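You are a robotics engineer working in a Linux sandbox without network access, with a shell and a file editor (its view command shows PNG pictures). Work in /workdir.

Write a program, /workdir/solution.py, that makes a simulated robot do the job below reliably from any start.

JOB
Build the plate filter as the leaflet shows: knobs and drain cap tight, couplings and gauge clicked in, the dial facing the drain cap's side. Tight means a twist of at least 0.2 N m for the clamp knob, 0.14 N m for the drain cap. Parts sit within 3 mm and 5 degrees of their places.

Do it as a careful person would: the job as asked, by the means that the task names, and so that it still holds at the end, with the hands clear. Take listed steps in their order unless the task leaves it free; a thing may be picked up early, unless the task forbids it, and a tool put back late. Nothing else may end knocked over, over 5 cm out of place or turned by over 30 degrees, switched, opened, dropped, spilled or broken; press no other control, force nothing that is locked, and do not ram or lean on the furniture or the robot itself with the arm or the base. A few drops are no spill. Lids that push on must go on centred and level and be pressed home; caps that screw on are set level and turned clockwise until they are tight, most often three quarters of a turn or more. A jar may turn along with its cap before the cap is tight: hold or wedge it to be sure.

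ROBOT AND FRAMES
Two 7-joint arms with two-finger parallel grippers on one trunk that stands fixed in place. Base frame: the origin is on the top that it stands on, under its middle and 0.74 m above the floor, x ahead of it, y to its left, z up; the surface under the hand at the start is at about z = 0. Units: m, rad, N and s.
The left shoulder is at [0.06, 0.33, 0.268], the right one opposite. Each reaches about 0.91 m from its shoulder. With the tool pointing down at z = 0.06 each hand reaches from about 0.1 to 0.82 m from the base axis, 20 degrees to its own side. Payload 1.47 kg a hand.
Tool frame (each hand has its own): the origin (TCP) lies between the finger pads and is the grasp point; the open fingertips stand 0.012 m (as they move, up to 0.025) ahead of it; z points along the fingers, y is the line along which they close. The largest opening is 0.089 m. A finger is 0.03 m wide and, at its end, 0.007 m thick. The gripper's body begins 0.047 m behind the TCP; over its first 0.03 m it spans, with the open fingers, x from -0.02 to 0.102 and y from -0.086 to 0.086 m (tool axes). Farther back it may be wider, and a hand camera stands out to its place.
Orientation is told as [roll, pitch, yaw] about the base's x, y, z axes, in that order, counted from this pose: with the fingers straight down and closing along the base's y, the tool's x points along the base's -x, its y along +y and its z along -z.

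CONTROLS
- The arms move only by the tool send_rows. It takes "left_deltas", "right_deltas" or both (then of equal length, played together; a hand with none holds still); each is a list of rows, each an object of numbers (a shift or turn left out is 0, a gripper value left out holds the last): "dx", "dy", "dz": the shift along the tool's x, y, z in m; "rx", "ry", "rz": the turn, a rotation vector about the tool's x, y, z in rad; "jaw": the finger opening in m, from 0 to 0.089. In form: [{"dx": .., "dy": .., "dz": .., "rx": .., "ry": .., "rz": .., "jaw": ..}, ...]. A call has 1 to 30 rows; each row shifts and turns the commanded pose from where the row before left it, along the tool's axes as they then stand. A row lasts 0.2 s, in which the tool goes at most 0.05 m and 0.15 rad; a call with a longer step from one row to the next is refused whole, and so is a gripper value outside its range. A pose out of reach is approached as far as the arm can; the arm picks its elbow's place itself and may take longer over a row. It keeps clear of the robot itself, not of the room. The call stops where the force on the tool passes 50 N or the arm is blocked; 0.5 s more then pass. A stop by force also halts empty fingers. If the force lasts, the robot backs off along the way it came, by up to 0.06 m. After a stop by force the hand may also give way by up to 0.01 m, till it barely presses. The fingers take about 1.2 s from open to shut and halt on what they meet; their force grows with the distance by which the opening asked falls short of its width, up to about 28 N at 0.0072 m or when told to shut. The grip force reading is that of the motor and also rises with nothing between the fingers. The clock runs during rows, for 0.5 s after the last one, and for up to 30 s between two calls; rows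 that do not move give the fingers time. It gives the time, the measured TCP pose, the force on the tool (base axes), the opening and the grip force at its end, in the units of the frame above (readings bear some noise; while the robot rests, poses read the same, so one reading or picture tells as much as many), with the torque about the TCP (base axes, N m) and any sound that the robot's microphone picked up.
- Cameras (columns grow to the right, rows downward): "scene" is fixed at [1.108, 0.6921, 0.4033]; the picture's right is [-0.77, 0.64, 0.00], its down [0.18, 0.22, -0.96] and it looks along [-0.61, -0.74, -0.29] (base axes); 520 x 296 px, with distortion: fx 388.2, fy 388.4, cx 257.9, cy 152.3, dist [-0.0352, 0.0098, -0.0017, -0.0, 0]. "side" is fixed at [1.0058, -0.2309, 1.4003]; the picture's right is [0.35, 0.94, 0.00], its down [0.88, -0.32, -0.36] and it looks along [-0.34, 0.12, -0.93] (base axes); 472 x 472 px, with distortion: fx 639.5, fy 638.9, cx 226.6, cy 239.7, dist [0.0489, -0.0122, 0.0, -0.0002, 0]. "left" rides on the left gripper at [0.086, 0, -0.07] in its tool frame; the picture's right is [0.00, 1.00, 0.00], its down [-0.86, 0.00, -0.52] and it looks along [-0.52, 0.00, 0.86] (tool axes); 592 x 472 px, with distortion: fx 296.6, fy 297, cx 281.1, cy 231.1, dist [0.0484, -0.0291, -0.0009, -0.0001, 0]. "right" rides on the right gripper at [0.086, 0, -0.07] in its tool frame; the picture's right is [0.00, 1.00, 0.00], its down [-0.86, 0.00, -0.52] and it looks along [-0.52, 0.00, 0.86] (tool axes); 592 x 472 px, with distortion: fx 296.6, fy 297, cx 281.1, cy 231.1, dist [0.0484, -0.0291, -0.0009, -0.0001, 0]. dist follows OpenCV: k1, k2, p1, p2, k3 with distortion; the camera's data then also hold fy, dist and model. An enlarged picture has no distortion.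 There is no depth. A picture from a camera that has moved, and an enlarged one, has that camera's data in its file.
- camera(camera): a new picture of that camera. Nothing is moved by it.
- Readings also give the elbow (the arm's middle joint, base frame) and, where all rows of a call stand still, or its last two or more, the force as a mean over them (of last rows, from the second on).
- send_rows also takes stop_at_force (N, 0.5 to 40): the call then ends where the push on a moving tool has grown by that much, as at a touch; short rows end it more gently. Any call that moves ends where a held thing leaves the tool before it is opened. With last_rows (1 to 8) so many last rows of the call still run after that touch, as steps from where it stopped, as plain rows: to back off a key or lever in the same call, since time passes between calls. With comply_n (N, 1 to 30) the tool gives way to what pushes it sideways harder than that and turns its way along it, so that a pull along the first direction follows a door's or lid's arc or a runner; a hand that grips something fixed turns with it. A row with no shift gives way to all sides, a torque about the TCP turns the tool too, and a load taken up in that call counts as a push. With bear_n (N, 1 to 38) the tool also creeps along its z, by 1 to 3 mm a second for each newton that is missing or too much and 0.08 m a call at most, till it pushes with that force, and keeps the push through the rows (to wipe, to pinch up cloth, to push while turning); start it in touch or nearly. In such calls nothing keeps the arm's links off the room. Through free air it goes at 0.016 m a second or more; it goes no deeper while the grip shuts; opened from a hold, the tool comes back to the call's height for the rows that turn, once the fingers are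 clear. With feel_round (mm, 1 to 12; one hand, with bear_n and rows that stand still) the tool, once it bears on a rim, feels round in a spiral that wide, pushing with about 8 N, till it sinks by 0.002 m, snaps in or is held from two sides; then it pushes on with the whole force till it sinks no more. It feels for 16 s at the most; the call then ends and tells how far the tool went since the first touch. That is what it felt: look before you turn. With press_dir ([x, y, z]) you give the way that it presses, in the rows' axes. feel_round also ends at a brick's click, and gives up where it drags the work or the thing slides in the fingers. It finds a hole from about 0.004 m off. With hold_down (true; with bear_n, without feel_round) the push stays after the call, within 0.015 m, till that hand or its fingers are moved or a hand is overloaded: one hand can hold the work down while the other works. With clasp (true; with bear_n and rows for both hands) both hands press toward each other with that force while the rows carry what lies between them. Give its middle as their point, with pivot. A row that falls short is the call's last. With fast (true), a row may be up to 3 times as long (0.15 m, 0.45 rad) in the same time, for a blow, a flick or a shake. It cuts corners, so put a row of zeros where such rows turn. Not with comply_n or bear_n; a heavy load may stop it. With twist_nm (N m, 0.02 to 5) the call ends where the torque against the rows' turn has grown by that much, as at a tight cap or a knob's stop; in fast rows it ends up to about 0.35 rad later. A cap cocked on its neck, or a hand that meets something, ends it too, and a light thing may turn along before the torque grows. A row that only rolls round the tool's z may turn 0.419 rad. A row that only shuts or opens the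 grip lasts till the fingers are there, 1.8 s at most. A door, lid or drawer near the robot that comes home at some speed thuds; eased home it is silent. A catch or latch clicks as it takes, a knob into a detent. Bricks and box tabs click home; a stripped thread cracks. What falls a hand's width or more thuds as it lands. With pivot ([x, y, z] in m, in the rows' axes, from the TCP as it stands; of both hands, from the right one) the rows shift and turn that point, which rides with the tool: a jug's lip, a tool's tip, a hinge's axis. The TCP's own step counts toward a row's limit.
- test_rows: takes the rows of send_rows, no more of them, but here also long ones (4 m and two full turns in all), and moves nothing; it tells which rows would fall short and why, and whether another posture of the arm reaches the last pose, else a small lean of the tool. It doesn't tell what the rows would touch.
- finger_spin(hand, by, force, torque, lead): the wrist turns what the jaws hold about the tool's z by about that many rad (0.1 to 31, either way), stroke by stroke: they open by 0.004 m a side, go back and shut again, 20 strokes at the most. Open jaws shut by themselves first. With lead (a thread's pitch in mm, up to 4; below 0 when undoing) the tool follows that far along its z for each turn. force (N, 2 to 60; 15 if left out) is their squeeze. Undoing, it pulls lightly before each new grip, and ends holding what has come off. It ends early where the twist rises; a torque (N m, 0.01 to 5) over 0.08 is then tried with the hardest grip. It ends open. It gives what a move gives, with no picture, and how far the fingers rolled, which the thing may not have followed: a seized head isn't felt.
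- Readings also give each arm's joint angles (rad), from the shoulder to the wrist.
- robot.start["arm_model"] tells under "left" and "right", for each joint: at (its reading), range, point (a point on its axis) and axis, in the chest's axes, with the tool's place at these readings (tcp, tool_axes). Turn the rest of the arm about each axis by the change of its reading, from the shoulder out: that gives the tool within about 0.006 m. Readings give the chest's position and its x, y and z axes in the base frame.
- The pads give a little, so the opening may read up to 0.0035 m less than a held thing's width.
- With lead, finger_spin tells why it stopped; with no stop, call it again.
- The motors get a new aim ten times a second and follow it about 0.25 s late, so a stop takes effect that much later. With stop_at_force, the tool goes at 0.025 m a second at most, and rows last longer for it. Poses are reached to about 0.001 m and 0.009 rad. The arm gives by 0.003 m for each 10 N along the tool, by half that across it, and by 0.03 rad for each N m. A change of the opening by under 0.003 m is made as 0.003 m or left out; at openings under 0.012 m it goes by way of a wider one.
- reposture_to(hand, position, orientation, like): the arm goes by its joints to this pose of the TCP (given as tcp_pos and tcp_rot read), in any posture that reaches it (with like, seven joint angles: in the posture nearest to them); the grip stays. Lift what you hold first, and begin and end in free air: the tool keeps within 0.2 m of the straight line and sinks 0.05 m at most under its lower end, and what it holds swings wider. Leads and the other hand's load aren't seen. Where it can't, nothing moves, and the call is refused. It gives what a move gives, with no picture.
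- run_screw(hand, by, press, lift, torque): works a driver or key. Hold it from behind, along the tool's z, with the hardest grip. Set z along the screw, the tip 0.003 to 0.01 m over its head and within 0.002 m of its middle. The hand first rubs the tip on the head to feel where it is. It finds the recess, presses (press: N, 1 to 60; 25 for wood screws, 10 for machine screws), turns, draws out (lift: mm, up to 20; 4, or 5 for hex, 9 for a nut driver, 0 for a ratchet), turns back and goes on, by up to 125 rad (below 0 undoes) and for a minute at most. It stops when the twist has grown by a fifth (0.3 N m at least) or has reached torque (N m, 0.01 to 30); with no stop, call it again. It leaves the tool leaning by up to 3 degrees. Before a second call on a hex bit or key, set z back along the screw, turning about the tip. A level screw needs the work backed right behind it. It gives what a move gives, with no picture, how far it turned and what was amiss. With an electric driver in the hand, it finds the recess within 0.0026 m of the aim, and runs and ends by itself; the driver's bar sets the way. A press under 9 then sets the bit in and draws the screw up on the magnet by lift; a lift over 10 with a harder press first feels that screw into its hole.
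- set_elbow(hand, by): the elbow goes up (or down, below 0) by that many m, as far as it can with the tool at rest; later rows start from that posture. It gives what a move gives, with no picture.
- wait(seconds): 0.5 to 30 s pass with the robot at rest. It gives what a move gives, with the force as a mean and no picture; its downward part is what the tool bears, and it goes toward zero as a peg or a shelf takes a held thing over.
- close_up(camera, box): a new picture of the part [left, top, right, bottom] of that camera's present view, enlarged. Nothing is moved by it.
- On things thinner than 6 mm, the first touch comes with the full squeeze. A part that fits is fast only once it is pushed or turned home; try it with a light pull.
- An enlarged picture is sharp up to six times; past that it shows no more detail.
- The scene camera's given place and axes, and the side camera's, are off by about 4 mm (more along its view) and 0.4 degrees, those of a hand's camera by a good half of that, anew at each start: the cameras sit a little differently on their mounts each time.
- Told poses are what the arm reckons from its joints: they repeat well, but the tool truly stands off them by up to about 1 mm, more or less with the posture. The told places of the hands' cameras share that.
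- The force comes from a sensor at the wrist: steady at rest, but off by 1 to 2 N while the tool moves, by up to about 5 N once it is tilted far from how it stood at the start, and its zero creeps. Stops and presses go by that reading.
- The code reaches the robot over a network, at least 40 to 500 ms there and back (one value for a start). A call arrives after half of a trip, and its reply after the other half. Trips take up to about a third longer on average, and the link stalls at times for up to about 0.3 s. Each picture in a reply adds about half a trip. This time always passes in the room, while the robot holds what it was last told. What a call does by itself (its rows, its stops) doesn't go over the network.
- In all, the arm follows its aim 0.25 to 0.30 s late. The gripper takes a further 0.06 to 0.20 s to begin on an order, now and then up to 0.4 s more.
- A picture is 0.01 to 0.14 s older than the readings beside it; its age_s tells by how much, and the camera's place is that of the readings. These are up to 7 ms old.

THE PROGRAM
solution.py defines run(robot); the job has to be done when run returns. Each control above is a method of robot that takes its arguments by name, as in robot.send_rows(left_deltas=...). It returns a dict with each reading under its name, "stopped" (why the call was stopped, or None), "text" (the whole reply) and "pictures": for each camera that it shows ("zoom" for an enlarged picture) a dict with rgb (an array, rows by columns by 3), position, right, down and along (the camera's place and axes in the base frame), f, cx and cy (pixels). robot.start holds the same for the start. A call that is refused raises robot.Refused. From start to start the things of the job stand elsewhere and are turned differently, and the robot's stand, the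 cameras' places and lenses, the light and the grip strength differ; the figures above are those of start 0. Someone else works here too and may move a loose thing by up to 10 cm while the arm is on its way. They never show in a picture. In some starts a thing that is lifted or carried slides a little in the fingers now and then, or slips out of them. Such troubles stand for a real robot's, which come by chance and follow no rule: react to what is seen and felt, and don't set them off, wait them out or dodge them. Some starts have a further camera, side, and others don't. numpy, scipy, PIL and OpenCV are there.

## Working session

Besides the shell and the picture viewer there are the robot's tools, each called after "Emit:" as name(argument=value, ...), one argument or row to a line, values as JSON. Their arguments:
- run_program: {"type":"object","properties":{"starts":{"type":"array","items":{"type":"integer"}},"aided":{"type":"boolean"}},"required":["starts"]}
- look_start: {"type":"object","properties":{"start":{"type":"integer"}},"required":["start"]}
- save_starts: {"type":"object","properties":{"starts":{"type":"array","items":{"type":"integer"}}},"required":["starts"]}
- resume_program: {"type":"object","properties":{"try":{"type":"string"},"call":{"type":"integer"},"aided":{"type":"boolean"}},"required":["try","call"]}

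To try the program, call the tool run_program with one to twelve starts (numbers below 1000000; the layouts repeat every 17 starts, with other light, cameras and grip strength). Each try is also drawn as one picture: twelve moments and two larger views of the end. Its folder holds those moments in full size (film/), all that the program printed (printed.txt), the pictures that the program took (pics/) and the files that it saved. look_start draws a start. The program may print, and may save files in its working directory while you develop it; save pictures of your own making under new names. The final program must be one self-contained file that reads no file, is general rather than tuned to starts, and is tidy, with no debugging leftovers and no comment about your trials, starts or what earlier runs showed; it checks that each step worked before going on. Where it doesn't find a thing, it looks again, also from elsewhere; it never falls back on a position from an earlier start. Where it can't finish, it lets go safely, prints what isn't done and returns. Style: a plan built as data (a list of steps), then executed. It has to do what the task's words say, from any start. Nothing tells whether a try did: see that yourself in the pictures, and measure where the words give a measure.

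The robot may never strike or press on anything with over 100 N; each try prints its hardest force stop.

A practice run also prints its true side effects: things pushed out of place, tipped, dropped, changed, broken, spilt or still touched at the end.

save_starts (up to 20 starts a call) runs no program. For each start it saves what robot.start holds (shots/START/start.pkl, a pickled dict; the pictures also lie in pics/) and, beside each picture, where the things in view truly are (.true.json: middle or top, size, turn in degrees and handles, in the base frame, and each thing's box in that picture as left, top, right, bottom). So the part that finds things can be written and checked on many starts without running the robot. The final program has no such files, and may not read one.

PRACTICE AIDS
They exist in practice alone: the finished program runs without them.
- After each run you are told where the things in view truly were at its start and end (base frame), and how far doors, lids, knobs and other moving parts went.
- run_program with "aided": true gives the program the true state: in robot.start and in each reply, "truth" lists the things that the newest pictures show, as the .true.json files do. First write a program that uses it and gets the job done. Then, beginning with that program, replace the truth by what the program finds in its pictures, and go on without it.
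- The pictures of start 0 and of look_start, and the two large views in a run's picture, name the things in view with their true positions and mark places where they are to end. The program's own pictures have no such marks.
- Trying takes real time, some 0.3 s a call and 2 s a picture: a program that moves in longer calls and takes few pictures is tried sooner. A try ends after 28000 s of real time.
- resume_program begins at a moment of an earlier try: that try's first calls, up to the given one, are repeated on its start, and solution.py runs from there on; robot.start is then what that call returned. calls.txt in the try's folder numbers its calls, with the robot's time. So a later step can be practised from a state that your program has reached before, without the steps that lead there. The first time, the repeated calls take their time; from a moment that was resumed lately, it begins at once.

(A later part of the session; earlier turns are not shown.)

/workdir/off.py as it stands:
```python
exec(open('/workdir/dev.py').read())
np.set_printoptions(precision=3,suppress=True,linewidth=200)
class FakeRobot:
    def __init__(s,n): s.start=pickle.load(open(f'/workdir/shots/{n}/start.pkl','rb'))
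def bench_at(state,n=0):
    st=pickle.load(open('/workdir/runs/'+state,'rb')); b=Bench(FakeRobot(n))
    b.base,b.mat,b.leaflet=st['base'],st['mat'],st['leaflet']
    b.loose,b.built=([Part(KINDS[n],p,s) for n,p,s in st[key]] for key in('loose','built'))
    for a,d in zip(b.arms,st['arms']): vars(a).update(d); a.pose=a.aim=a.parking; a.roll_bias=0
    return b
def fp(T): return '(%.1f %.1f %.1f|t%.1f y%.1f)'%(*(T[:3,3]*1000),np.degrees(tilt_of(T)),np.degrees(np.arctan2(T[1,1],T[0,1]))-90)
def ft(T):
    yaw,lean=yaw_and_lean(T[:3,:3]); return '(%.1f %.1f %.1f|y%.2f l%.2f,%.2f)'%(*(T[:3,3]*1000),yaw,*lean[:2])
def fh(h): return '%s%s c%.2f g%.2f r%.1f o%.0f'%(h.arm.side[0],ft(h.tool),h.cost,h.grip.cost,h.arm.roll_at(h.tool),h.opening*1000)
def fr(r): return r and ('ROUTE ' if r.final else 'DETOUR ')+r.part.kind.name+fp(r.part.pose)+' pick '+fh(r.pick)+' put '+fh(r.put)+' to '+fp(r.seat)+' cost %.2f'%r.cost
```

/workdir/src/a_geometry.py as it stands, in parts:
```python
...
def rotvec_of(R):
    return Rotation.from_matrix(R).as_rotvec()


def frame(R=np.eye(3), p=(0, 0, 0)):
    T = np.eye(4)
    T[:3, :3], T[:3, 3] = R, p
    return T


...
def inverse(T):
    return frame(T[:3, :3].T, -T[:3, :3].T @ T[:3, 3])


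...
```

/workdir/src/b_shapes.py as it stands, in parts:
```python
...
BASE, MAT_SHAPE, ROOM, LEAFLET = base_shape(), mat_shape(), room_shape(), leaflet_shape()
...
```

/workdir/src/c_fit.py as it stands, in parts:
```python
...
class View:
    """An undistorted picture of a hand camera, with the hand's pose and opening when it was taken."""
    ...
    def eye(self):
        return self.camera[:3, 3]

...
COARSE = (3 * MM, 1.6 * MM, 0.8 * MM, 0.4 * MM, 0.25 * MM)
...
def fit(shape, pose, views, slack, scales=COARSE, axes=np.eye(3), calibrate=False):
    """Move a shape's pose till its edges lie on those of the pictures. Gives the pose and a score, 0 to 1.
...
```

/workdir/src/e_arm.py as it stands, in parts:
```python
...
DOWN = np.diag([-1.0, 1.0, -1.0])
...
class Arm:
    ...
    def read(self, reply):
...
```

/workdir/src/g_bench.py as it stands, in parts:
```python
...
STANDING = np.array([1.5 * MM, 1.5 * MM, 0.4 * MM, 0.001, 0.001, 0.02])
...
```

```bash
cd /workdir; awk '/=== STEP 17/,/=== STEP 21/' runs/032_start3/dbg.txt | cut -c1-230 | head -120
```

```text
 768  1291 1913 === STEP 17 red coupling in its port
 768  1291 1918 ROUTE red coupling (634.9 52.4 18.0|t89.8 y-198.5) pick r(608.6 61.4 40.1|y2.819 l-0.088,-0.243) c2.39 r-1.9 o35 put r(570.9 -64.1 64.2|y1.741 l1.290,0.222) c0.97 r-2.3 o27 g0.45 cpu5.2
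 776  1312 1933 examine red coupling 0.66 (635.3 52.7 17.9|t89.3 y-199.6) d [0.5 0.7 0.1] nv 2
 776  1312 1933 examine red coupling 0.67 (635.3 52.7 17.9|t89.2 y-199.6) d [-0.   0.   0.1] nv 2
 776  1312 1935 ROUTE red coupling (635.3 52.7 17.9|t89.2 y-199.6) pick r(612.1 61.2 41.0|y2.800 l-0.089,-0.231) c1.20 r-1.8 o35 put r(571.1 -64.8 61.3|y1.741 l1.290,0.222) c1.02 r-2.3 o27 g0.60 cpu2.4
 782  1323 1942 send9 {'stop_at_force': 4.5} r(611.4 61.1 40.2|y2.803 l-0.093,-0.230) r-1.81 q3 0.2 e0.42 F[ 0.3  0.8 -0.5] T-0.04 w34.4 
 783  1325 1946 send1  r(611.3 61.1 40.2|y2.803 l-0.093,-0.230) r-1.81 q3 0.2 e0.42 F[ 0.3  0.7 -0.4] T-0.04 w19.6 
 788  1334 1956 send9  r(570.8 -64.2 77.2|y1.740 l1.295,0.222) r-2.31 q3 0.8 e0.39 F[ 0.4  0.8 -2.4] T0.06 w19.6 ['the right upper arm leant on something, up to 28 N']
 789  1336 1959 ELBOW right [0.3082, -0.3591, 0.431] [-0.182, 0.824, 0.323, 1.744, 1.173, 1.244, -2.477] ['the right upper arm leant on something, up to 14 N']
 790  1336 1960 check_load 0.81 (566.7 -43.5 51.6|t0.9 y-80.5) d [-0.9 -0.2 -0. ] rot [-1.1 -0.4  0. ]
 791  1336 1962 check_base 0.70 (498.7 19.1 6.8|t0.0 y0.1) d [-2.8 -0.8 -1.2] rot [-0.  -0.   0.3]
 795  1342 1974 send8 {'stop_at_force': 3.5} r(569.7 -64.7 66.3|y1.750 l1.309,0.244) r-2.49 q3 0.3 e0.42 F[-0.5 -0.1 -3.1] T0.06 w19.6 ['stopped in row 5 (right hand): FORCE']
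 796  1359 2029 send1 {'bear_n': 9.0, 'feel_round': 3.0, 'press_dir': ''} r(567.5 -67.4 60.7|y1.687 l1.344,0.130) r-2.57 q3 0.4 e0.42 F[7.1 0.1 5.1] T0.0 w19.6 ['the right tool went since the first touch: [-0.0026, -0.0029, -0.003
 803  1368 2039 sight red coupling 0.54 (563.5 -42.9 36.5|t3.1 y-84.9) d [-1.7  1.9  0.6] nv 1
 803  1368 2039 === STEP 18 red coupling clicked in
 810  1381 2049 send8 {'stop_at_force': 3.5} r(563.7 -42.9 109.8|y-0.964 l-0.000,-0.000) r1.29 q3 -0.5 e0.49 F[-0.1  0.4 -0.1] T-0.01 w0.0 ['stopped in row 8 (right hand): FORCE']
 811  1382 2051 send1  r(564.3 -43.0 109.3|y-0.964 l0.002,-0.003) r1.29 q3 -0.5 e0.49 F[-0.2  0.2  3.4] T-0.02 w0.0 
 812  1383 2054 send1  r(564.3 -42.6 108.9|y-0.966 l0.002,-0.007) r1.29 q3 -0.5 e0.49 F[-0.1 -0.5  6.8] T-0.01 w0.0 
 813  1384 2057 send1  r(564.1 -42.9 108.5|y-0.965 l0.005,-0.011) r1.29 q3 -0.5 e0.50 F[1.  0.1 8.7] T-0.01 w0.0 
 814  1385 2059 send1  r(563.8 -43.2 108.3|y-0.965 l0.007,-0.014) r1.29 q3 -0.5 e0.50 F[ 1.   0.  13.7] T-0.01 w0.0 
 815  1386 2062 send1  r(563.3 -43.1 107.9|y-0.966 l0.008,-0.017) r1.29 q3 -0.5 e0.50 F[ 2.2 -0.2 15.7] T0.0 w0.0 
 816  1387 2064 send1  r(563.8 -43.2 107.2|y-0.966 l0.010,-0.018) r1.28 q3 -0.5 e0.50 F[ 0.7 -0.2 19.4] T-0.01 w0.0 
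 817  1388 2067 send1  r(563.8 -42.9 106.7|y-0.966 l0.012,-0.024) r1.28 q3 -0.5 e0.50 F[ 1.9 -0.3 22.5] T0.0 w0.0 
 818  1390 2069 send1  r(563.5 -42.8 106.6|y-0.965 l0.015,-0.029) r1.28 q3 -0.5 e0.50 F[ 2.9  0.3 25.6] T-0.02 w0.0 
 819  1390 2072 send1  r(563.4 -43.3 106.4|y-0.966 l0.017,-0.031) r1.28 q3 -0.5 e0.50 F[ 2.1  0.8 29.7] T-0.03 w0.0 
 820  1392 2074 send1  r(563.1 -43.7 103.6|y-0.963 l0.018,-0.035) r1.28 q3 -0.5 e0.50 F[ 5.1  1.6 28.3] T0.0 w0.0 ['heard: snap']
 821  1392 2077 send1  r(563.5 -43.3 110.8|y-0.964 l-0.000,-0.000) r1.29 q3 -0.5 e0.50 F[ 0.3  0.  -1.3] T-0.02 w0.0 
 824  1396 2080 sight red coupling 0.76 (566.0 -43.1 31.0|t3.4 y-87.1) d [2.1 0.1 0.9] nv 1
 824  1396 2080 === STEP 19 blue coupling in its port
 824  1396 2081 ROUTE blue coupling (739.3 209.1 9.0|t87.8 y-221.3) pick l(719.0 227.3 32.8|y2.426 l-0.328,-0.356) c0.86 r-2.3 o35 put l(568.5 103.6 64.5|y-1.743 l-1.032,0.180) c0.59 r2.2 o27 g0.30 cpu1.1
 827  1403 2086 ELBOW right [-0.068, -0.3501, 0.5359] [0.021, -0.616, -0.333, 2.145, -0.19, 1.587, -0.853] []
 834  1413 2095 examine blue coupling 0.64 (739.3 209.5 9.3|t89.3 y-222.8) d [ 0.4  0.9 -0.3] nv 2
 834  1413 2095 examine blue coupling 0.64 (739.3 209.5 9.3|t89.2 y-222.8) d [0.  0.  0.1] nv 2
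 834  1413 2096 ROUTE blue coupling (739.3 209.5 9.3|t89.3 y-222.8) pick l(721.4 226.5 33.0|y2.397 l-0.262,-0.264) c0.28 r-2.2 o35 put l(576.2 101.5 61.3|y-2.092 l-1.029,0.591) c0.90 r2.2 o27 g0.45 cpu1.3
 839  1423 2103 send9 {'stop_at_force': 4.5} l(722.1 227.6 33.9|y2.398 l-0.261,-0.268) r-2.07 q3 -0.1 e0.44 F[1.8 0.3 2.4] T-0.01 w34.7 
 840  1425 2106 send1  l(721.7 227.8 33.1|y2.400 l-0.259,-0.269) r-2.07 q3 -0.1 e0.44 F[0.5 0.2 0.3] T-0.01 w19.6 
 846  1439 2126 ELBOW left [0.3298, 0.3591, 0.3899] [-0.169, 0.981, 0.318, 1.367, 0.754, 1.51, -2.327] []
 847  1439 2127 check_load 0.74 (565.2 83.0 50.1|t0.4 y60.4) d [ 1.2  2.4 -0.9] rot [-0.4  0.1  0. ]
 848  1439 2129 check_base 0.45 (500.3 19.9 7.5|t0.0 y1.1) d [ 1.6  0.8 -0.5] rot [0.  0.  0.9]
 852  1445 2142 send8 {'stop_at_force': 3.5} l(577.0 100.8 69.7|y-2.073 l-1.032,0.566) r2.34 q3 0.3 e0.39 F[ 2.3 -0.5  0.6] T0.02 w19.6 ['stopped in row 5 (left hand): FORCE']
 853  1462 2210 send1 {'bear_n': 9.0, 'feel_round': 3.0, 'press_dir': ''} l(576.8 101.6 65.4|y-2.149 l-1.045,0.600) r2.39 q3 0.4 e0.38 F[13.6 -5.4  3.8] T0.29 w19.6 ['the left tool went since the first touch: [0.0001, 0.0007, -0.0
 859  1469 2223 sight blue coupling 0.51 (565.5 81.7 39.1|t4.0 y62.6) d [-1.8 -1.  -0.2] nv 1
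 859  1469 2223 === STEP 20 blue coupling clicked in
 865  1481 2234 send8 {'stop_at_force': 3.5} l(565.6 80.8 111.7|y1.091 l0.001,0.005) r-1.40 q3 -0.4 e0.51 F[1.  0.8 1.1] T0.0 w0.0 ['stopped in row 7 (left hand): FORCE']
 866  1482 2236 send1  l(565.7 81.2 111.6|y1.091 l-0.001,0.003) r-1.40 q3 -0.4 e0.51 F[0.2 0.7 4.6] T0.01 w0.0 
 867  1483 2239 send1  l(566.8 80.4 109.9|y1.093 l-0.002,0.001) r-1.40 q3 -0.4 e0.51 F[0.2 1.5 6.8] T0.0 w0.0 
 868  1484 2241 send1  l(566.4 80.9 109.9|y1.093 l-0.005,-0.005) r-1.40 q3 -0.4 e0.51 F[3.3 0.4 8.8] T0.0 w0.0 
 869  1485 2245 send1  l(565.9 81.0 109.8|y1.093 l-0.006,-0.012) r-1.41 q3 -0.4 e0.51 F[ 3.   1.3 13.2] T-0.05 w0.0 
 870  1486 2247 send1  l(565.7 81.0 109.7|y1.095 l-0.008,-0.015) r-1.41 q3 -0.4 e0.51 F[ 3.   1.6 16.7] T-0.01 w0.0 
 871  1487 2250 send1  l(565.4 81.0 109.7|y1.095 l-0.011,-0.020) r-1.41 q3 -0.4 e0.51 F[ 2.8  1.9 20.4] T-0.02 w0.0 
 872  1488 2252 send1  l(564.9 81.1 109.8|y1.094 l-0.011,-0.024) r-1.41 q3 -0.4 e0.51 F[ 2.9  1.8 24.4] T-0.02 w0.0 
 873  1489 2254 send1  l(564.5 81.0 109.6|y1.095 l-0.014,-0.027) r-1.41 q3 -0.4 e0.51 F[ 2.2  1.4 28.9] T-0.02 w0.0 
 874  1490 2257 send1  l(564.3 81.0 109.4|y1.095 l-0.016,-0.027) r-1.41 q3 -0.4 e0.51 F[ 1.2  1.4 33.5] T-0.01 w0.0 
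 875  1491 2259 send1  l(565.1 81.2 108.5|y1.094 l-0.018,-0.030) r-1.40 q3 -0.4 e0.51 F[ 0.6  0.7 36.4] T0.01 w0.0 
 876  1492 2262 send1  l(565.6 81.3 108.0|y1.095 l-0.020,-0.035) r-1.40 q3 -0.4 e0.51 F[ 1.8  0.7 39. ] T-0.01 w0.0 
 877  1493 2265 send1  l(565.3 81.4 107.9|y1.095 l-0.023,-0.041) r-1.40 q3 -0.4 e0.51 F[ 4.2  0.1 41.4] T-0.02 w0.0 
 878  1494 2267 send1  l(564.9 81.3 107.7|y1.095 l-0.025,-0.044) r-1.40 q3 -0.4 e0.51 F[ 4.4  0.  45.4] T-0.03 w0.0 
 879  1495 2270 send1  l(565.9 80.3 113.3|y1.093 l-0.004,0.002) r-1.41 q3 -0.4 e0.51 F[0.5 0.9 0. ] T0.0 w0.0 
 882  1499 2273 sight blue coupling 0.70 (567.9 82.8 34.7|t4.3 y67.3) d [2.  0.5 0.4] nv 1
 882  1499 2273 TROUBLE Trouble('the blue coupling has not clicked in')
 891  1511 2283 send7 {'stop_at_force': 3.5} l(568.1 82.6 108.6|y1.175 l0.002,-0.001) r-1.49 q3 -0.4 e0.51 F[1.  0.5 1. ] T0.01 w0.0 ['stopped in row 7 (left hand): FORCE']
 892  1512 2286 send1  l(568.0 82.5 108.6|y1.175 l0.001,-0.004) r-1.49 q3 -0.4 e0.51 F[1.4 0.3 4.5] T0.01 w0.0 
 893  1513 2289 send1  l(569.3 82.5 108.7|y1.175 l-0.002,-0.005) r-1.49 q3 -0.4 e0.51 F[-0.4  1.4  9.1] T-0.01 w0.0 
 894  1514 2291 send1  l(568.6 82.4 108.4|y1.175 l-0.004,-0.010) r-1.49 q3 -0.4 e0.51 F[ 1.1  0.9 12.5] T0.0 w0.0 
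 895  1515 2294 send1  l(568.1 82.8 108.3|y1.175 l-0.007,-0.012) r-1.49 q3 -0.4 e0.51 F[ 0.8  0.7 16.5] T0.01 w0.0 
 896  1516 2297 send1  l(567.6 82.8 108.2|y1.175 l-0.009,-0.016) r-1.49 q3 -0.4 e0.51 F[ 0.4  1.1 20.2] T0.0 w0.0 
 897  1517 2300 send1  l(567.6 82.8 107.9|y1.175 l-0.009,-0.017) r-1.49 q3 -0.4 e0.51 F[-0.1  1.4 23.2] T0.0 w0.0 
 898  1518 2302 send1  l(567.4 83.4 107.2|y1.175 l-0.012,-0.021) r-1.49 q3 -0.4 e0.51 F[ 0.1  1.  27.2] T0.0 w0.0 
 899  1519 2306 send1  l(568.0 82.6 106.9|y1.175 l-0.014,-0.024) r-1.49 q3 -0.4 e0.51 F[-0.1  0.9 30.9] T0.0 w0.0 
 900  1520 2309 send1  l(566.7 83.6 103.8|y1.175 l-0.012,-0.018) r-1.49 q3 -0.4 e0.51 F[0.5 0.8 0.6] T0.0 w0.0 ['heard: snap', 'stops so far: 1, the hardest at 50 N', 'stopped in row 1 (left hand): the force on the tool passed its
 901  1521 2311 send1  l(576.0 80.1 132.7|y1.175 l-0.010,-0.021) r-1.50 q3 -0.4 e0.51 F[ 0.3  0.4 -0.3] T0.0 w0.0 ['stops so far: 1, the hardest at 50 N']
 902  1522 2311 send2  l(568.1 82.4 133.9|y1.177 l-0.001,-0.003) r-1.51 q3 -0.4 e0.51 F[0.9 0.4 0.4] T0.0 w0.0 ['stops so far: 1, the hardest at 50 N']
 904  1524 2313 send2  l(563.3 75.6 197.4|y1.175 l0.001,0.002) r-1.55 q3 -0.4 e0.52 F[ 0.6  0.7 -0.1] T0.0 w56.8 ['stops so far: 1, the hardest at 50 N']
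 905  1524 2314 sight blue coupling 0.71 (568.2 82.6 30.7|t2.4 y65.7) d [ 1.  -0.4  0.4] nv 1
 907  1528 2316 send9  l(544.6 111.3 193.3|y2.220 l-0.242,-0.186) r-2.38 q3 -0.5 e0.56 F[0.6 0.5 0. ] T-0.03 w88.8 ['stops so far: 1, the hardest at 50 N']
 910  1531 2319 send9  l(563.3 75.5 197.6|y1.175 l-0.001,-0.003) r-1.55 q3 -0.3 e0.53 F[0.5 1.  0.3] T0.0 w88.8 ['stops so far: 1, the hardest at 50 N']
 911  1531 2320 sight blue coupling 0.71 (568.1 82.3 30.2|t2.0 y77.1) d [ 1.  -0.7 -0.1] nv 2
 911  1531 2320 TROUBLE Trouble('the blue coupling did not stay in its seat')
 912  1533 2321  send1  l(563.3 75.5 197.7|y1.177 l-0.003,-0.002) r-1.56 q3 -0.3 e0.53 F[0.6 1.  0.3] T0.0 w88.8 ['stops so far: 1, the hardest at 50 N']
 913  1535 2322  send3  l(563.2 76.1 232.4|y1.179 l-0.003,-0.002) r-1.57 q3 -0.3 e0.53 F[0.7 0.2 0.2] T0.0 w88.8 ['stops so far: 1, the hardest at 50 N']
 913  1535 2328 ROUTE blue coupling (568.1 82.3 30.2|t2.0 y77.1) pick l(571.4 99.8 66.3|y-1.846 l-0.880,0.206) c0.41 r2.2 o35 put l(561.7 100.8 72.3|y-1.378 l-0.891,-0.174) c0.35 r2.1 o27 g0.30 cpu5.9
 915  1546 2336 send19  l(576.7 47.2 193.5|y-1.323 l0.286,0.072) r0.70 q3 -0.0 e0.47 F[ 0.3  0.6 -0.2] T0.01 w50.1 ['stops so far: 1, the hardest at 50 N']
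 918  1549 2338 send6  l(581.9 115.2 142.7|y-1.714 l-0.180,0.086) r1.48 q3 0.1 e0.52 F[0.7 0.8 0.1] T-0.01 w50.1 ['stops so far: 1, the hardest at 50 N']
 919  1550 2339 send2  l(583.7 137.4 126.8|y-1.848 l-0.338,0.094) r1.81 q3 0.2 e0.52 F[0.7 1.1 0.5] T-0.02 w50.1 ['stops so far: 1, the hardest at 50 N']
 920  1550 2341 examine blue coupling 0.72 (567.8 80.8 28.8|t3.2 y78.9) d [-0.5 -0.7 -1.4] nv 2
 920  1550 2341 examine blue coupling 0.07 (559.1 87.2 31.5|t94.9 y0.7) d [-0.2  2.5 -2.9] nv 2
 920  1550 2344 ROUTE blue coupling (567.8 80.8 28.8|t3.2 y78.9) pick l(560.9 99.3 63.9|y-1.278 l-0.906,-0.306) c0.49 r2.2 o35 put l(561.7 100.8 72.3|y-1.378 l-0.891,-0.174) c0.35 r2.1 o27 g0.30 cpu3.4
 922  1557 2348 send6  l(568.3 112.0 107.8|y-1.463 l-0.714,-0.175) r2.14 q3 0.3 e0.53 F[0.7 0.5 0.6] T-0.08 w34.7 ['stops so far: 1, the hardest at 50 N']
 923  1559 2349 send3  l(561.3 98.9 98.7|y-1.280 l-0.913,-0.305) r2.42 q3 0.4 e0.52 F[0.7 0.9 0.7] T-0.12 w34.7 ['stops so far: 1, the hardest at 50 N']
 924  1560 2350 send1  l(561.2 98.8 98.9|y-1.272 l-0.901,-0.307) r2.40 q3 0.4 e0.52 F[0.7 0.7 0.7] T-0.11 w34.7 ['stops so far: 1, the hardest at 50 N']
 925  1561 2350 send1  l(561.2 100.0 99.1|y-1.281 l-0.909,-0.304) r2.41 q3 0.4 e0.52 F[0.5 0.6 1.4] T-0.08 w34.7 ['stops so far: 1, the hardest at 50 N']
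 926  1562 2351 send1  l(560.8 99.8 98.7|y-1.281 l-0.911,-0.305) r2.42 q3 0.4 e0.52 F[0.8 0.8 0.5] T-0.12 w34.7 ['stops so far: 1, the hardest at 50 N']
 927  1564 2353 send9 {'stop_at_force': 4.5} l(560.0 99.2 63.7|y-1.274 l-0.901,-0.307) r2.52 q3 0.4 e0.51 F[0.9 0.7 0.9] T-0.13 w34.7 ['stops so far: 1, the hardest at 50 N']
 928  1566 2356 send1  l(560.0 99.6 63.7|y-1.273 l-0.901,-0.306) r2.51 q3 0.4 e0.51 F[-2.   0.9  1.5] T-0.06 w20.7 ['stops so far: 1, the hardest at 50 N']
 929  1568 2363 send3  l(560.7 99.5 94.1|y-1.282 l-0.908,-0.307) r2.44 q3 0.4 e0.52 F[0.9 0.8 1. ] T-0.12 w19.6 ['heard: pop', 'stops so far: 1, the hardest at 50 N']
 930  1570 2367 send6  l(561.1 101.1 88.7|y-1.373 l-0.889,-0.176) r2.30 q3 0.4 e0.52 F[0.7 0.8 0.5] T-0.08 w19.6 ['stops so far: 1, the hardest at 50 N']
 931  1570 2368 check_load 0.64 (564.5 83.7 52.3|t1.0 y-38.9) d [-0.2  0.5 -0.6] rot [ 1.2  0.2 -0. ]
 932  1570 2370 check_base 0.61 (499.7 21.5 7.1|t0.0 y0.9) d [-0.6  1.6 -0.9] rot [ 0.   0.  -0.2]
 933  1572 2373 send1  l(561.6 102.6 86.9|y-1.386 l-0.905,-0.174) r2.33 q3 0.4 e0.51 F[0.4 0.9 0. ] T-0.07 w19.6 ['stops so far: 1, the hardest at 50 N']
 934  1573 2375 send1  l(561.7 102.4 87.0|y-1.374 l-0.908,-0.176) r2.32 q3 0.4 e0.51 F[0.6 0.9 0.2] T-0.09 w19.6 ['stops so far: 1, the hardest at 50 N']
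 935  1574 2378 send1  l(561.7 102.2 88.0|y-1.374 l-0.907,-0.176) r2.32 q3 0.4 e0.51 F[0.6 0.9 0. ] T-0.08 w19.6 ['stops so far: 1, the hardest at 50 N']
 936  1576 2382 send8 {'stop_at_force': 3.5} l(561.4 101.9 76.4|y-1.374 l-0.907,-0.176) r2.35 q3 0.4 e0.51 F[0.7 0.9 0.5] T-0.11 w19.6 ['stops so far: 1, the hardest at 50 N', 'stopped in row 6 (left hand): FORCE']
 937  1592 2428 send1 {'bear_n': 9.0, 'feel_round': 3.0, 'press_dir': ''} l(561.2 103.7 70.5|y-1.419 l-0.945,-0.149) r2.40 q3 0.4 e0.50 F[0.4 0.9 1.7] T-0.03 w19.6 ['the left tool went since the first touch: [0.0, 0.0018, -0.0046]
 938  1593 2431 send1  l(561.1 103.7 70.3|y-1.417 l-0.944,-0.150) r2.40 q3 0.4 e0.50 F[0.2 0.9 0.7] T-0.05 w26.9 ['stops so far: 1, the hardest at 50 N']
 939  1595 2433 send3  l(561.7 103.6 105.1|y-1.418 l-0.944,-0.147) r2.31 q3 0.4 e0.52 F[0.5 0.6 0.6] T-0.07 w26.9 ['stops so far: 1, the hardest at 50 N']
 940  1596 2434 send2  l(561.5 104.0 179.8|y-1.417 l-0.943,-0.150) r2.13 q3 0.4 e0.54 F[0.7 0.8 0.5] T-0.1 w26.9 ['stops so far: 1, the hardest at 50 N']
 942  1598 2436 send6  l(578.3 127.9 180.1|y-1.762 l-0.530,0.035) r1.88 q3 0.3 e0.53 F[0.5 0.7 0.7] T-0.03 w88.8 ['stops so far: 1, the hardest at 50 N']
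 943  1600 2437 send6  l(585.7 138.3 131.2|y-1.942 l-0.323,0.133) r1.85 q3 0.3 e0.51 F[0.7 0.9 0.1] T0.0 w88.8 ['stops so far: 1, the hardest at 50 N']
 944  1600 2438 sight blue coupling 0.67 (565.6 83.2 35.9|t5.2 y-42.1) d [ 1.  -0.   0.8] nv 1
 946  1606 2443 send16  l(566.4 83.2 124.4|y-0.739 l0.001,0.006) r0.26 q3 0.1 e0.51 F[ 0.3  0.5 -0.5] T-0.01 w0.0 ['stops so far: 1, the hardest at 50 N']
 947  1607 2443 send1  l(566.0 83.3 124.2|y-0.739 l0.001,0.006) r0.26 q3 0.1 e0.51 F[ 0.8  0.9 -0.1] T0.0 w0.0 ['stops so far: 1, the hardest at 50 N']
 948  1608 2444 send1  l(566.0 83.3 124.2|y-0.739 l0.001,0.006) r0.26 q3 0.1 e0.51 F[ 0.8  0.9 -0.1] T0.0 w0.0 ['stops so far: 1, the hardest at 50 N']
 949  1609 2445 send1  l(564.7 82.9 125.0|y-0.730 l-0.002,-0.005) r0.25 q3 0.1 e0.52 F[ 0.2  0.7 -0.2] T0.0 w0.0 ['stops so far: 1, the hardest at 50 N']
 950  1610 2446 send1  l(566.0 83.3 124.4|y-0.740 l0.004,-0.003) r0.25 q3 0.1 e0.51 F[ 0.1  0.9 -0.3] T0.0 w0.0 ['stops so far: 1, the hardest at 50 N']
 951  1612 2450 send7 {'stop_at_force': 3.5} l(566.5 82.8 110.0|y-0.739 l0.004,-0.003) r0.25 q3 0.1 e0.51 F[0.8 0.7 0.9] T0.0 w0.0 ['stops so far: 1, the hardest at 50 N', 'stopped in row 7 (left hand): FORCE']
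 952  1613 2453 send1  l(567.0 82.4 109.8|y-0.739 l0.004,-0.003) r0.25 q3 0.1 e0.51 F[-0.2  1.   4.6] T0.01 w0.0 ['stops so far: 1, the hardest at 50 N']
 953  1614 2456 send1  l(567.2 82.5 109.7|y-0.739 l0.002,-0.008) r0.25 q3 0.1 e0.51 F[0.4 0.9 8.1] T0.0 w0.0 ['stops so far: 1, the hardest at 50 N']
 954  1615 2459 send1  l(567.4 83.0 109.4|y-0.739 l0.001,-0.016) r0.25 q3 0.1 e0.51 F[ 1.   0.9 11.6] T0.0 w0.0 ['stops so far: 1, the hardest at 50 N']
 955  1616 2462 send1  l(566.0 82.6 109.3|y-0.738 l-0.001,-0.018) r0.25 q3 0.1 e0.51 F[ 1.2  0.9 13.7] T0.01 w0.0 ['stops so far: 1, the hardest at 50 N']
 956  1617 2465 send1  l(565.9 82.6 109.0|y-0.737 l-0.002,-0.023) r0.25 q3 0.1 e0.51 F[ 1.5  0.6 17.4] T-0.01 w0.0 ['stops so far: 1, the hardest at 50 N']
```

```bash
cd /workdir; for r in 030 031; do echo == $r; grep -n -A200 -i "STEP 21" runs/${r}_start0/dbg.txt | cut -c1-300 | head -40; done; python - <<'E'
exec(open('/workdir/off.py').read())
for n in (0,1,2,3,9,20):
    r=FakeRobot(n)
    for s in('left','right'):
        a=Arm(r,s); p=r.start['pictures'][s]
        T=inverse(a.pose)@frame(Rotation.from_matrix(np.column_stack([p['right'],p['down'],p['along']])).as_matrix(),p['position'])
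        print(n,s,T[:3,3]*1000,np.degrees(rotvec_of(T[:3,:3])),p['f'],p['rgb'].shape)
E
```

```text
== 030
55: 939  1349  371 === STEP 21 gauge in the head
56- 939  1349  372 ROUTE gauge (413.8 323.1 15.8|t88.6 y-145.2) pick l(363.9 288.0 38.8|y0.603 l0.393,-0.546) c0.36 r-2.4 o55 put l(478.0 -79.6 189.1|y3.138 l-0.003,-0.873) c0.32 r1.4 o47 g0.00 cpu0.6
57- 948  1363  385 ELBOW left [-0.0061, 0.2829, 0.554] [-0.19, -0.387, 0.707, 2.82, -0.169, 0.642, 1.74] []
58- 949  1363  387 examine gauge 0.78 (414.5 323.5 16.9|t90.0 y-145.5) d [ 0.6  0.6 -0.1] nv 2
59- 949  1363  387 examine gauge 0.78 (414.5 323.5 16.9|t90.0 y-145.5) d [ 1.1 -0.5  2.2] nv 2
60- 949  1363  387 ROUTE gauge (414.5 323.5 16.9|t90.0 y-145.5) pick l(363.8 288.5 38.2|y0.600 l0.400,-0.573) c0.19 r-2.1 o55 put l(478.0 -79.6 189.1|y3.138 l-0.003,-0.873) c0.32 r1.4 o47 g0.00 cpu0.3
61- 955  1371  395 send9 {'stop_at_force': 4.5} l(363.8 288.8 37.6|y0.593 l0.392,-0.574) r-2.60 q3 0.4 e0.56 F[-0.1  1.  -0.1] T-0.06 w54.8 
62- 956  1373  401 send1  l(363.7 288.7 37.7|y0.593 l0.392,-0.574) r-2.60 q3 0.4 e0.56 F[-0.1  0.9  0.3] T-0.05 w40.0 
63- 961  1384  418 check_load 0.73 (496.1 -80.6 146.2|t1.2 y-0.8) d [0.  0.2 0.1] rot [-0.1  0.7  0. ]
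64- 962  1384  419 check_base 0.00 (499.4 -79.7 8.0|t0.0 y-0.2) d [0. 0. 0.] rot [0. 0. 0.]
65- 970  1397  440 find_base (499.9 -80.3 6.8|t0.0 y-0.1) 0.5070079680347593
66- 970  1397  441 recover_base 0.39 (499.9 -80.4 7.3|t0.0 y-0.1) d [ 0.5 -0.7 -0.7] rot [-0.   0.   0.2]
67- 970  1397  441 recover_base 0.39 (499.9 -80.4 6.9|t0.0 y-0.1) d [-0.  -0.   0.1] rot [-0.  0.  0.]
68- 974  1403  452 check_load 0.72 (499.8 -81.7 144.8|t0.4 y-0.1) d [ 0.  -0.1 -0.3] rot [-0.1 -0.   0. ]
69- 975  1403  453 check_base 0.00 (499.9 -80.4 8.0|t0.0 y-0.1) d [0. 0. 0.] rot [0. 0. 0.]
70- 983  1417  477 find_base (500.1 -80.3 6.7|t0.0 y-0.1) 0.5083014013274992
71- 983  1417  477 recover_base 0.39 (499.9 -80.4 6.9|t0.0 y-0.1) d [ 0.  -0.  -1.1] rot [-0.  0.  0.]
72- 983  1417  478 recover_base 0.39 (499.9 -80.4 6.6|t0.0 y-0.1) d [-0.2 -0.  -0.2] rot [-0.   0.   0.1]
73- 987  1423  491 check_load 0.74 (500.2 -81.7 145.0|t0.3 y0.1) d [-0.3 -0.1 -0.2] rot [-0.1 -0.1 -0. ]
74- 988  1423  493 check_base 0.00 (499.9 -80.4 8.0|t0.0 y-0.1) d [0. 0. 0.] rot [0. 0. 0.]
75- 996  1437  520 find_base (499.7 -80.5 6.4|t0.0 y-0.1) 0.502773056612895
76- 996  1437  520 recover_base 0.39 (499.7 -80.6 7.0|t0.0 y-0.1) d [-0.2 -0.2 -1. ] rot [-0. -0.  0.]
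77- 996  1437  520 recover_base 0.39 (499.7 -80.6 6.5|t0.1 y-0.1) d [-0.1 -0.1  0.1] rot [-0.1 -0.   0. ]
78- 999  1443  532 TROUBLE Trouble('the gauge would not go down into place')
79-1003  1452  548  send8 {'stop_at_force': 3.5} l(418.3 8.2 38.0|y-2.313 l-0.501,0.462) r2.35 q3 0.2 e0.50 F[0.1 2.1 0. ] T0.12 w40.0 ['stopped in row 8 (left hand): FORCE']
80-1005  1455  551 GAVE UP
== 031
47: 936  1346  333 === STEP 21 gauge in the head
48- 936  1346  334 ROUTE gauge (413.8 323.1 15.8|t88.6 y-145.2) pick l(363.9 288.0 38.8|y0.603 l0.393,-0.546) c0.36 r-2.4 o55 put l(478.1 -79.7 189.1|y3.138 l-0.003,-0.873) c0.32 r1.4 o47 g0.00 cpu0.6
49- 945  1359  346 ELBOW left [-0.006, 0.283, 0.555] [-0.187, -0.386, 0.705, 2.82, -0.176, 0.641, 1.744] []
50- 946  1359  348 examine gauge 0.79 (414.4 323.5 16.8|t90.1 y-145.5) d [ 0.5  0.6 -0.2] nv 2
51- 946  1359  348 examine gauge 0.79 (414.4 323.5 16.8|t90.1 y-145.5) d [ 1.1 -0.5  2. ] nv 2
52- 946  1359  348 ROUTE gauge (414.4 323.5 16.8|t90.1 y-145.5) pick l(363.7 288.5 38.2|y0.600 l0.399,-0.575) c0.19 r-2.1 o55 put l(478.1 -79.7 189.1|y3.138 l-0.003,-0.873) c0.32 r1.4 o47 g0.00 cpu0.3
53- 951  1366  356 send9 {'stop_at_force': 4.5} l(364.0 288.7 38.1|y0.598 l0.399,-0.581) r-2.62 q3 0.5 e0.56 F[-0.1  1.2 -0.2] T-0.07 w54.8 
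54- 952  1368  362 send1  l(364.0 288.6 38.2|y0.598 l0.399,-0.581) r-2.62 q3 0.5 e0.56 F[ 0.   0.9 -0.1] T-0.05 w40.0 
55- 957  1379  381 check_load 0.60 (500.8 -80.0 146.2|t2.1 y-0.5) d [ 0.5  0.1 -1.1] rot [-0.2 -1.5  0.1]
56- 958  1379  382 check_base 0.68 (500.2 -80.2 107.3|t0.6 y-0.0) d [-0.1 -0.3  0.7] rot [ 0.  -0.   0.3]
57- 962  1383  390 send8 {'stop_at_force': 3.5} l(478.2 -79.6 199.7|y-3.138 l0.015,-0.845) r1.26 q3 0.2 e0.54 F[0.1 1.4 0.2] T-0.12 w39.7 ['stopped in row 6 (left hand): FORCE']
58- 963  1390  419 send1 {'bear_n': 9.0, 'feel_round': 3.0, 'press_dir': ''} l(478.4 -75.2 187.9|y3.131 l0.038,-0.858) r1.24 q3 0.2 e0.54 F[0.6 0.7 0.7] T-0.13 w39.7 ['the left tool went since the first touch: [0.0003, 0.0046, -0.0116]', 'stopped in row 1 (left hand): it sank and bears again, or is 
59- 969  1395  429 sight gauge 0.36 (500.6 -79.7 124.3|t0.1 y-2.2) d [ 0.5 -5.5 -1. ] nv 1
60- 977  1402  437 sight gauge 0.15 (500.4 -79.7 124.8|t0.2 y-182.4) d [ 0.2 -5.7 -0.5] nv 2
61- 977  1402  438 TROUBLE Trouble('the gauge did not stay in its seat')
62- 979  1404  441 GAVE UP
0 left [ 85.6     0.129 -70.6  ] [-24.371 -24.459  87.535] 296.6 (472, 592, 3)
0 right [ 86.1   0.2 -70.5] [-24.394 -24.45   87.643] 296.6 (472, 592, 3)
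1 left [ 85.559  -0.186 -70.371] [-24.257 -24.317  87.613] 296.6 (472, 592, 3)
1 right [ 85.202   0.93  -70.4  ] [-24.342 -24.335  87.569] 296.6 (472, 592, 3)
2 left [ 85.601   0.058 -70.5  ] [-24.466 -24.417  87.526] 296.6 (472, 592, 3)
2 right [ 84.8  -0.5 -70.4] [-24.449 -24.403  87.591] 296.6 (472, 592, 3)
3 left [ 85.95   -0.113 -70.231] [-24.354 -24.361  87.53 ] 296.6 (472, 592, 3)
3 right [ 86.741  -0.2   -70.227] [-24.45  -24.46   87.498] 296.6 (472, 592, 3)
9 left [ 85.9    -0.041 -70.5  ] [-24.477 -24.561  87.613] 296.6 (472, 592, 3)
9 right [ 85.898  -0.872 -70.5  ] [-24.439 -24.62   87.552] 296.6 (472, 592, 3)
20 left [ 85.9  -0.2 -70.6] [-24.479 -24.403  87.53 ] 296.6 (472, 592, 3)
20 right [ 84.9  -0.1 -70.3] [-24.515 -24.416  87.534] 296.6 (472, 592, 3)
```

```bash
cd /workdir; python - <<'E'
exec(open('/workdir/off.py').read())
for f in ('runs/006_start0/log.pkl','runs/008_start21/log.pkl'):
    L=pickle.load(open(f,'rb'))
    print(f,len(L),type(L[0]),[type(x) for x in L[0]])
    for e in L[:60:3]:
        tag,s,p,r=e[:4]
        pose=frame(Rotation.from_euler('xyz',r[s+'_tcp_rot']).as_matrix()@DOWN,r[s+'_tcp_pos'])
        T=inverse(pose)@frame(Rotation.from_matrix(np.column_stack([p['right'],p['down'],p['along']])).as_matrix(),p['position'])
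        print(s,T[:3,3]*1000,np.degrees(rotvec_of(T[:3,:3])))
E
cat runs/032_start3/pics/050_zoom.json | head -c 900
```

```text
runs/006_start0/log.pkl 42 <class 'tuple'> [<class 'str'>, <class 'str'>, <class 'dict'>, <class 'dict'>]
right [ 86.297   0.55  -70.303] [-24.41  -24.376  87.65 ]
right [ 85.752  -0.096 -70.218] [-24.525 -24.472  87.738]
right [ 86.239   0.207 -70.669] [-24.292 -24.511  87.555]
right [ 86.128   0.565 -70.272] [-24.417 -24.476  87.655]
right [ 86.041   0.353 -70.527] [-24.386 -24.32   87.584]
right [ 85.221  -0.296 -70.645] [-24.366 -24.374  87.535]
left [ 85.1    -0.009 -70.4  ] [-24.306 -24.441  87.718]
left [ 85.384  -0.088 -70.759] [-24.362 -24.528  87.583]
left [ 85.673   0.252 -70.3  ] [-24.366 -24.43   87.699]
left [ 85.956  -0.196 -70.771] [-24.324 -24.439  87.713]
left [ 85.654  -0.004 -70.733] [-24.351 -24.439  87.521]
left [ 85.987  -0.206 -70.21 ] [-24.27  -24.397  87.598]
left [ 85.401   0.022 -70.328] [-24.272 -24.423  87.527]
left [ 85.926   0.211 -70.654] [-24.232 -24.372  87.513]
runs/008_start21/log.pkl 12 <class 'tuple'> [<class 'str'>, <class 'str'>, <class 'dict'>, <class 'NoneType'>]Traceback (most recent call last):
  File "<stdin>", line 7, in <module>
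TypeError: 'NoneType' object is not subscriptable
cat: runs/032_start3/pics/050_zoom.json: No such file or directory
```

```bash
cd /workdir; python - <<'E'
exec(open('/workdir/off.py').read())
L=pickle.load(open('runs/006_start0/log.pkl','rb'))
print([ (e[0],e[1][0]) for e in L])
print(L[0][3]['text'])
print({k:v for k,v in L[0][2].items() if k!='rgb'})
E
sed -n 1,60p runs/006_start0/solution.py | head -70
```

```text
[('base', 'r'), ('base', 'r'), ('base', 'r'), ('base', 'r'), ('base', 'r'), ('feed', 'r'), ('feed', 'r'), ('feed', 'r'), ('feed', 'r'), ('drain', 'r'), ('drain', 'r'), ('drain', 'r'), ('head', 'r'), ('head', 'r'), ('head', 'r'), ('head', 'r'), ('base', 'l'), ('base', 'l'), ('base', 'l'), ('base', 'l'), ('base', 'l'), ('knob', 'l'), ('knob', 'l'), ('knob', 'l'), ('knob', 'l'), ('cap', 'l'), ('cap', 'l'), ('cap', 'l'), ('cap', 'l'), ('pad', 'l'), ('pad', 'l'), ('pad', 'l'), ('red', 'l'), ('red', 'l'), ('red', 'l'), ('holder', 'l'), ('holder', 'l'), ('holder', 'l'), ('gauge', 'l'), ('gauge', 'l'), ('gauge', 'l'), ('gauge', 'l')]
clock: 30.6
left_tcp_pos: [0.4498, 0.3491, 0.2997]
left_tcp_rot: [0.0, 0.0, -0.002]
left_ft_force: [-0.3, -0.2, -0.3]
left_ft_torque: [0.03, -0.04, 0.01]
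left_width: 0.0888
left_gripper_force: 0.1
left_joint angles: [0.517, -0.346, -0.485, 2.14, -0.164, 1.314, -3.044]
left_elbow: [0.0241, 0.3791, 0.5588]
right_tcp_pos: [0.5149, -0.0796, 0.2618]
right_tcp_rot: [-0.004, 0.0, 0.005]
right_ft_force: [0.0, -0.1, 0.0]
right_ft_torque: [0.03, 0.0, -0.01]
right_width: 0.0888
right_gripper_force: 0.2
right_joint angles: [1.347, 0.234, -0.935, 1.759, 0.195, 1.248, -2.784]
right_elbow: [0.1231, -0.243, 0.546]
right joints allow a turn about the tool's z of: [6.283, -0.349]
chest position: [-0.0, -0.0002, 0.2678]
chest axes: [[1.0, 0.0, 0.0], [0.0, 1.0, 0.0], [0.0, 0.0, 1.0]]
{'position': array([ 0.429, -0.079,  0.332]), 'right': array([-0.004,  1.   , -0.003]), 'down': array([0.856, 0.005, 0.517]), 'along': array([ 0.517, -0.001, -0.856]), 'f': 821.6, 'cx': 297.4, 'cy': 402.1, 'age_s': 0.033}
import sys,os; sys.path.insert(0,'/workdir')
from xl import *
def run(robot):
    b=B(robot)
    def short(h,tag): l=b.last; print(tag,l['clock'],l[h+'_tcp_pos'],l[h+'_tcp_rot'],l[h+'_ft_force'],l['stopped'] or '')
    b.go('left',[0.45,0.35,0.3],rpy(0,0,0.0))
    b.go('right',[0.56,-0.34,0.10],rpy(0,0,-1.57)); short('right','at')
    for row in [{'dz':0.0}]*2+[{'dx':0.0003}]*4+[{'dx':-0.0003}]*4+[{'dy':0.0005}]*3+[{'dy':-0.0005}]*3+[{'dz':0.0005}]*2+[{'dz':-0.0005}]*2+[{'rz':0.004}]*2+[{'rz':-0.004}]*2:
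        b.send('right',[row]); short('right',str(row))
    r=robot.wait(seconds=1); b.last=r; short('right','wait')
    print(robot.close_up(camera='right',box=[0,0,592,472]).keys())
    def views(h,tag,C,rad,lst):
        s=1 if h=='left' else -1
        for yaw,dist,tilt in lst:
            p,R=look_pose(C,s*yaw,dist,tilt); 
            Ra=b.pose(h)[1]
            if np.linalg.norm(Rot.from_matrix(Ra.T@R).as_rotvec())>2.2: b.go(h,(p+b.pose(h)[0])/2+[0,0,0.03],rpy(0,0,s*1.57))
            b.go(h,p,R); rec(b,h,tag,C,rad)
    V=((0,0.17,0),(0,0.2,-0.5),(1.57,0.17,0),(3.0,0.17,0))
    b.go('right',[0.56,-0.34,0.2],rpy(0,0,-1.57))
    views('right','base',[0.53,-0.08,0.05],0.085,((0,0.3,0),(0,0.3,-0.4),(1.57,0.27,0.0),(1.57,0.3,0.35),(3.0,0.27,0)))
    b.go('right',[0.5,-0.34,0.2],rpy(0,0,-1.57))
    views('right','feed',[0.535,-0.415,0.022],0.058,V)
    views('right','drain',[0.635,-0.415,0.022],0.058,V[:3])
    views('right','head',[0.435,-0.27,0.03],0.058,V)
    b.go('right',[0.45,-0.34,0.3],rpy(0,0,-1.57))
    views('left','base',[0.53,-0.08,0.05],0.085,((0,0.3,0),(0,0.3,-0.4),(1.57,0.27,0.0),(1.57,0.3,-0.35),(3.0,0.27,0)))
    b.go('left',[0.5,0.1,0.2],rpy(0,0,1.57))
    views('left','knob',[0.475,0.163,0.023],0.03,V)
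    views('left','cap',[0.589,0.289,0.017],0.03,V)
    views('left','pad',[0.565,0.15,0.019],0.035,V[:3])
    views('left','red',[0.649,-0.007,0.018],0.033,V[:3])
    views('left','holder',[0.43,0.14,0.016],0.03,V[:3])
    views('left','gauge',[0.395,0.32,0.016],0.05,V)
    for w in (0.089,0.056,0.03,0.015):
        b.go('left',[0.5,0.29,0.045],rpy(0,0,1.57),jaw=w); b.jaw('left',w)
        b.send('left',[{'dz':0.002}]*15,stop_at_force=3); short('left','touch %.3f'%w); b.last=robot.wait(seconds=0.5); short('left','')
        b.send('left',[{'dz':-0.01}]); short('left','up')
```

```bash
cd /workdir; head -30 runs/006_start0/printed.txt | cut -c1-120; python - <<'E'
exec(open('/workdir/off.py').read())
np.set_printoptions(precision=5)
L=pickle.load(open('runs/006_start0/log.pkl','rb'))
print(L[0][2]['position'],L[0][2]['right'])
def tcp(s,r): return frame(Rotation.from_euler('xyz',r[s+'_tcp_rot']).as_matrix()@DOWN,r[s+'_tcp_pos'])
def cam(p): return frame(Rotation.from_matrix(np.column_stack([p['right'],p['down'],p['along']])).as_matrix(),p['position'])
for side in('right','left'):
    Ts=[inverse(tcp(s,r))@cam(p) for t,s,p,r in L if s==side]
    M=frame(Rotation.from_matrix([T[:3,:3] for T in Ts]).mean().as_matrix(),np.mean([T[:3,3] for T in Ts],0)); print(M)
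    for mode in('told','tcp'):
        V=[]
        for t,s,p,r in L:
            if s==side and t=='base':
                v=View(p,np.eye(4),tcp(s,r),0.089)
                if mode=='tcp': v.told=v.camera=tcp(s,r)@M
                V.append(v)
        base=frame(p=(0.5,-0.08,0.008))
        base,sc=fit(BASE,base,V,STANDING,COARSE,calibrate=True)
        base,sc=fit(BASE,base,V,STANDING,COARSE[2:],calibrate=True)
        print(side,mode,sc,fp(base))
        for v in V:
            q,s1=fit(BASE,base,[v],STANDING*(1,1,.1,1,1,1),COARSE[2:]); print('   ',((q-base)[:3,3]*1000).round(2),round(s1,2))
E
```

```text
at 5.4 [0.5601, -0.3396, 0.0996] [-0.002, 0.005, -1.575] [-0.1, 0.1, 0.2] 
{'dz': 0.0} 6.2 [0.5597, -0.3397, 0.1] [0.0, 0.005, -1.573] [-0.1, 0.0, 0.0] 
{'dz': 0.0} 7.0 [0.5597, -0.3397, 0.1] [0.0, 0.005, -1.573] [-0.2, 0.0, 0.1] 
{'dx': 0.0003} 7.8 [0.5598, -0.3397, 0.1] [0.0, 0.005, -1.573] [-0.1, 0.1, 0.1] 
{'dx': 0.0003} 8.6 [0.5598, -0.3397, 0.1] [0.0, 0.005, -1.573] [-0.1, 0.0, 0.1] 
{'dx': 0.0003} 9.4 [0.5605, -0.3389, 0.0997] [0.0, 0.005, -1.573] [-0.2, -0.1, 0.1] 
{'dx': 0.0003} 10.2 [0.5605, -0.339, 0.0997] [0.0, 0.005, -1.573] [-0.3, -0.1, 0.2] 
{'dx': -0.0003} 11.1 [0.5605, -0.339, 0.0997] [0.0, 0.005, -1.573] [-0.2, 0.0, 0.2] 
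{'dx': -0.0003} 11.9 [0.5599, -0.3399, 0.0999] [0.0, 0.005, -1.573] [0.0, 0.0, 0.2] 
{'dx': -0.0003} 12.7 [0.5599, -0.3398, 0.0999] [0.0, 0.005, -1.573] [-0.1, -0.2, 0.1] 
{'dx': -0.0003} 13.5 [0.5599, -0.3399, 0.0999] [0.0, 0.005, -1.573] [0.0, -0.1, 0.1] 
{'dy': 0.0005} 14.3 [0.5604, -0.3405, 0.0998] [0.0, 0.005, -1.573] [-0.2, -0.1, 0.1] 
{'dy': 0.0005} 15.1 [0.5605, -0.3404, 0.0998] [0.0, 0.005, -1.573] [-0.1, 0.1, 0.1] 
{'dy': 0.0005} 15.9 [0.5611, -0.3396, 0.0998] [0.0, 0.005, -1.573] [-0.1, 0.0, 0.1] 
{'dy': -0.0005} 16.7 [0.5611, -0.3396, 0.0997] [0.0, 0.005, -1.573] [0.0, 0.1, 0.0] 
{'dy': -0.0005} 17.5 [0.5604, -0.3405, 0.0995] [0.0, 0.005, -1.573] [0.0, 0.1, -0.1] 
{'dy': -0.0005} 18.3 [0.5598, -0.3397, 0.0998] [0.0, 0.005, -1.571] [0.0, 0.1, 0.1] 
{'dz': 0.0005} 19.1 [0.5597, -0.3398, 0.0998] [0.0, 0.005, -1.573] [0.1, -0.2, 0.1] 
{'dz': 0.0005} 19.9 [0.5598, -0.3397, 0.0987] [0.0, 0.005, -1.573] [0.0, 0.0, 0.1] 
{'dz': -0.0005} 20.8 [0.5595, -0.3397, 0.0996] [0.0, 0.005, -1.571] [0.0, -0.1, 0.1] 
{'dz': -0.0005} 21.6 [0.5596, -0.3397, 0.0996] [0.0, 0.005, -1.573] [0.0, 0.0, 0.1] 
{'rz': 0.004} 22.4 [0.5596, -0.3397, 0.0996] [0.0, 0.005, -1.573] [0.0, 0.0, 0.1] 
{'rz': 0.004} 23.2 [0.5596, -0.3397, 0.0996] [0.0, 0.005, -1.581] [0.1, 0.0, 0.1] 
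{'rz': -0.004} 24.0 [0.5596, -0.3397, 0.0995] [0.0, 0.005, -1.581] [0.2, 0.0, 0.1] 
{'rz': -0.004} 24.8 [0.5594, -0.3396, 0.1006] [0.0, 0.005, -1.571] [0.0, 0.0, 0.0] 
wait 26.3 [0.5593, -0.3396, 0.1005] [0.0, 0.005, -1.571] [0.0, 0.0, 0.1] 
dict_keys(['stopped', 'text', '1.00 times; it has an f, cx and cy of its own', 'truth', 'pictures'])
stopped stopped in row 14 (left hand): the force on the tool changed by as much as was asked; the commanded pose now lie
touch 0.089 166.0 [0.4994, 0.2899, 0.0205] [0.0, 0.009, 1.574] [-0.1, 0.0, -0.4] stopped in row 14 (left hand): the forc
 167.0 [0.4994, 0.2899, 0.0205] [0.0, 0.009, 1.574] [0.0, 0.3, 0.0] 
[ 0.4286 -0.0792  0.3321] [-0.0039  1.     -0.0033]
[[-0.00018 -0.85588 -0.51717  0.08586]
 [ 1.      -0.00003 -0.00029 -0.00018]
 [ 0.00023 -0.51717  0.85588 -0.07036]
 [ 0.       0.       0.       1.     ]]
right told 0.7190234138039012 (499.6 -79.7 7.2|t0.1 y-0.2)
    [-0.14 -0.06  0.  ] 0.75
    [0.15 0.04 0.01] 0.54
    [-0.03 -0.   -0.  ] 0.73
    [ 0.06 -0.07  0.  ] 0.87
    [ 0.02  0.06 -0.01] 0.8
right tcp 0.6463793141888323 (500.2 -80.9 8.7|t0.2 y1.5)
    [ 0.08 -0.18  0.01] 0.75
    [-0.31  0.49  0.01] 0.49
    [ 0.02 -0.04  0.  ] 0.72
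    [-0.08  0.    0.  ] 0.8
    [ 0.07  0.05 -0.01] 0.81
[[-0.00044 -0.85614 -0.51674  0.08562]
 [ 1.      -0.00013 -0.00063  0.00004]
 [ 0.00047 -0.51674  0.85614 -0.0704 ]
 [ 0.       0.       0.       1.     ]]
left told 0.7260131947714382 (499.8 -80.6 7.3|t0.1 y-0.3)
    [-0.05 -0.11  0.  ] 0.74
    [-0.    0.09  0.01] 0.54
    [0.09 0.11 0.  ] 0.81
    [-0.05 -0.05 -0.  ] 0.81
    [ 0.01 -0.   -0.01] 0.82
left tcp 0.702143220710832 (499.8 -80.8 7.6|t0.1 y0.3)
    [0.15 0.07 0.01] 0.74
    [-0.16 -0.01  0.01] 0.54
    [-0.19 -0.21 -0.  ] 0.81
    [ 0.08  0.14 -0.  ] 0.81
    [ 0.09  0.02 -0.01] 0.81
```

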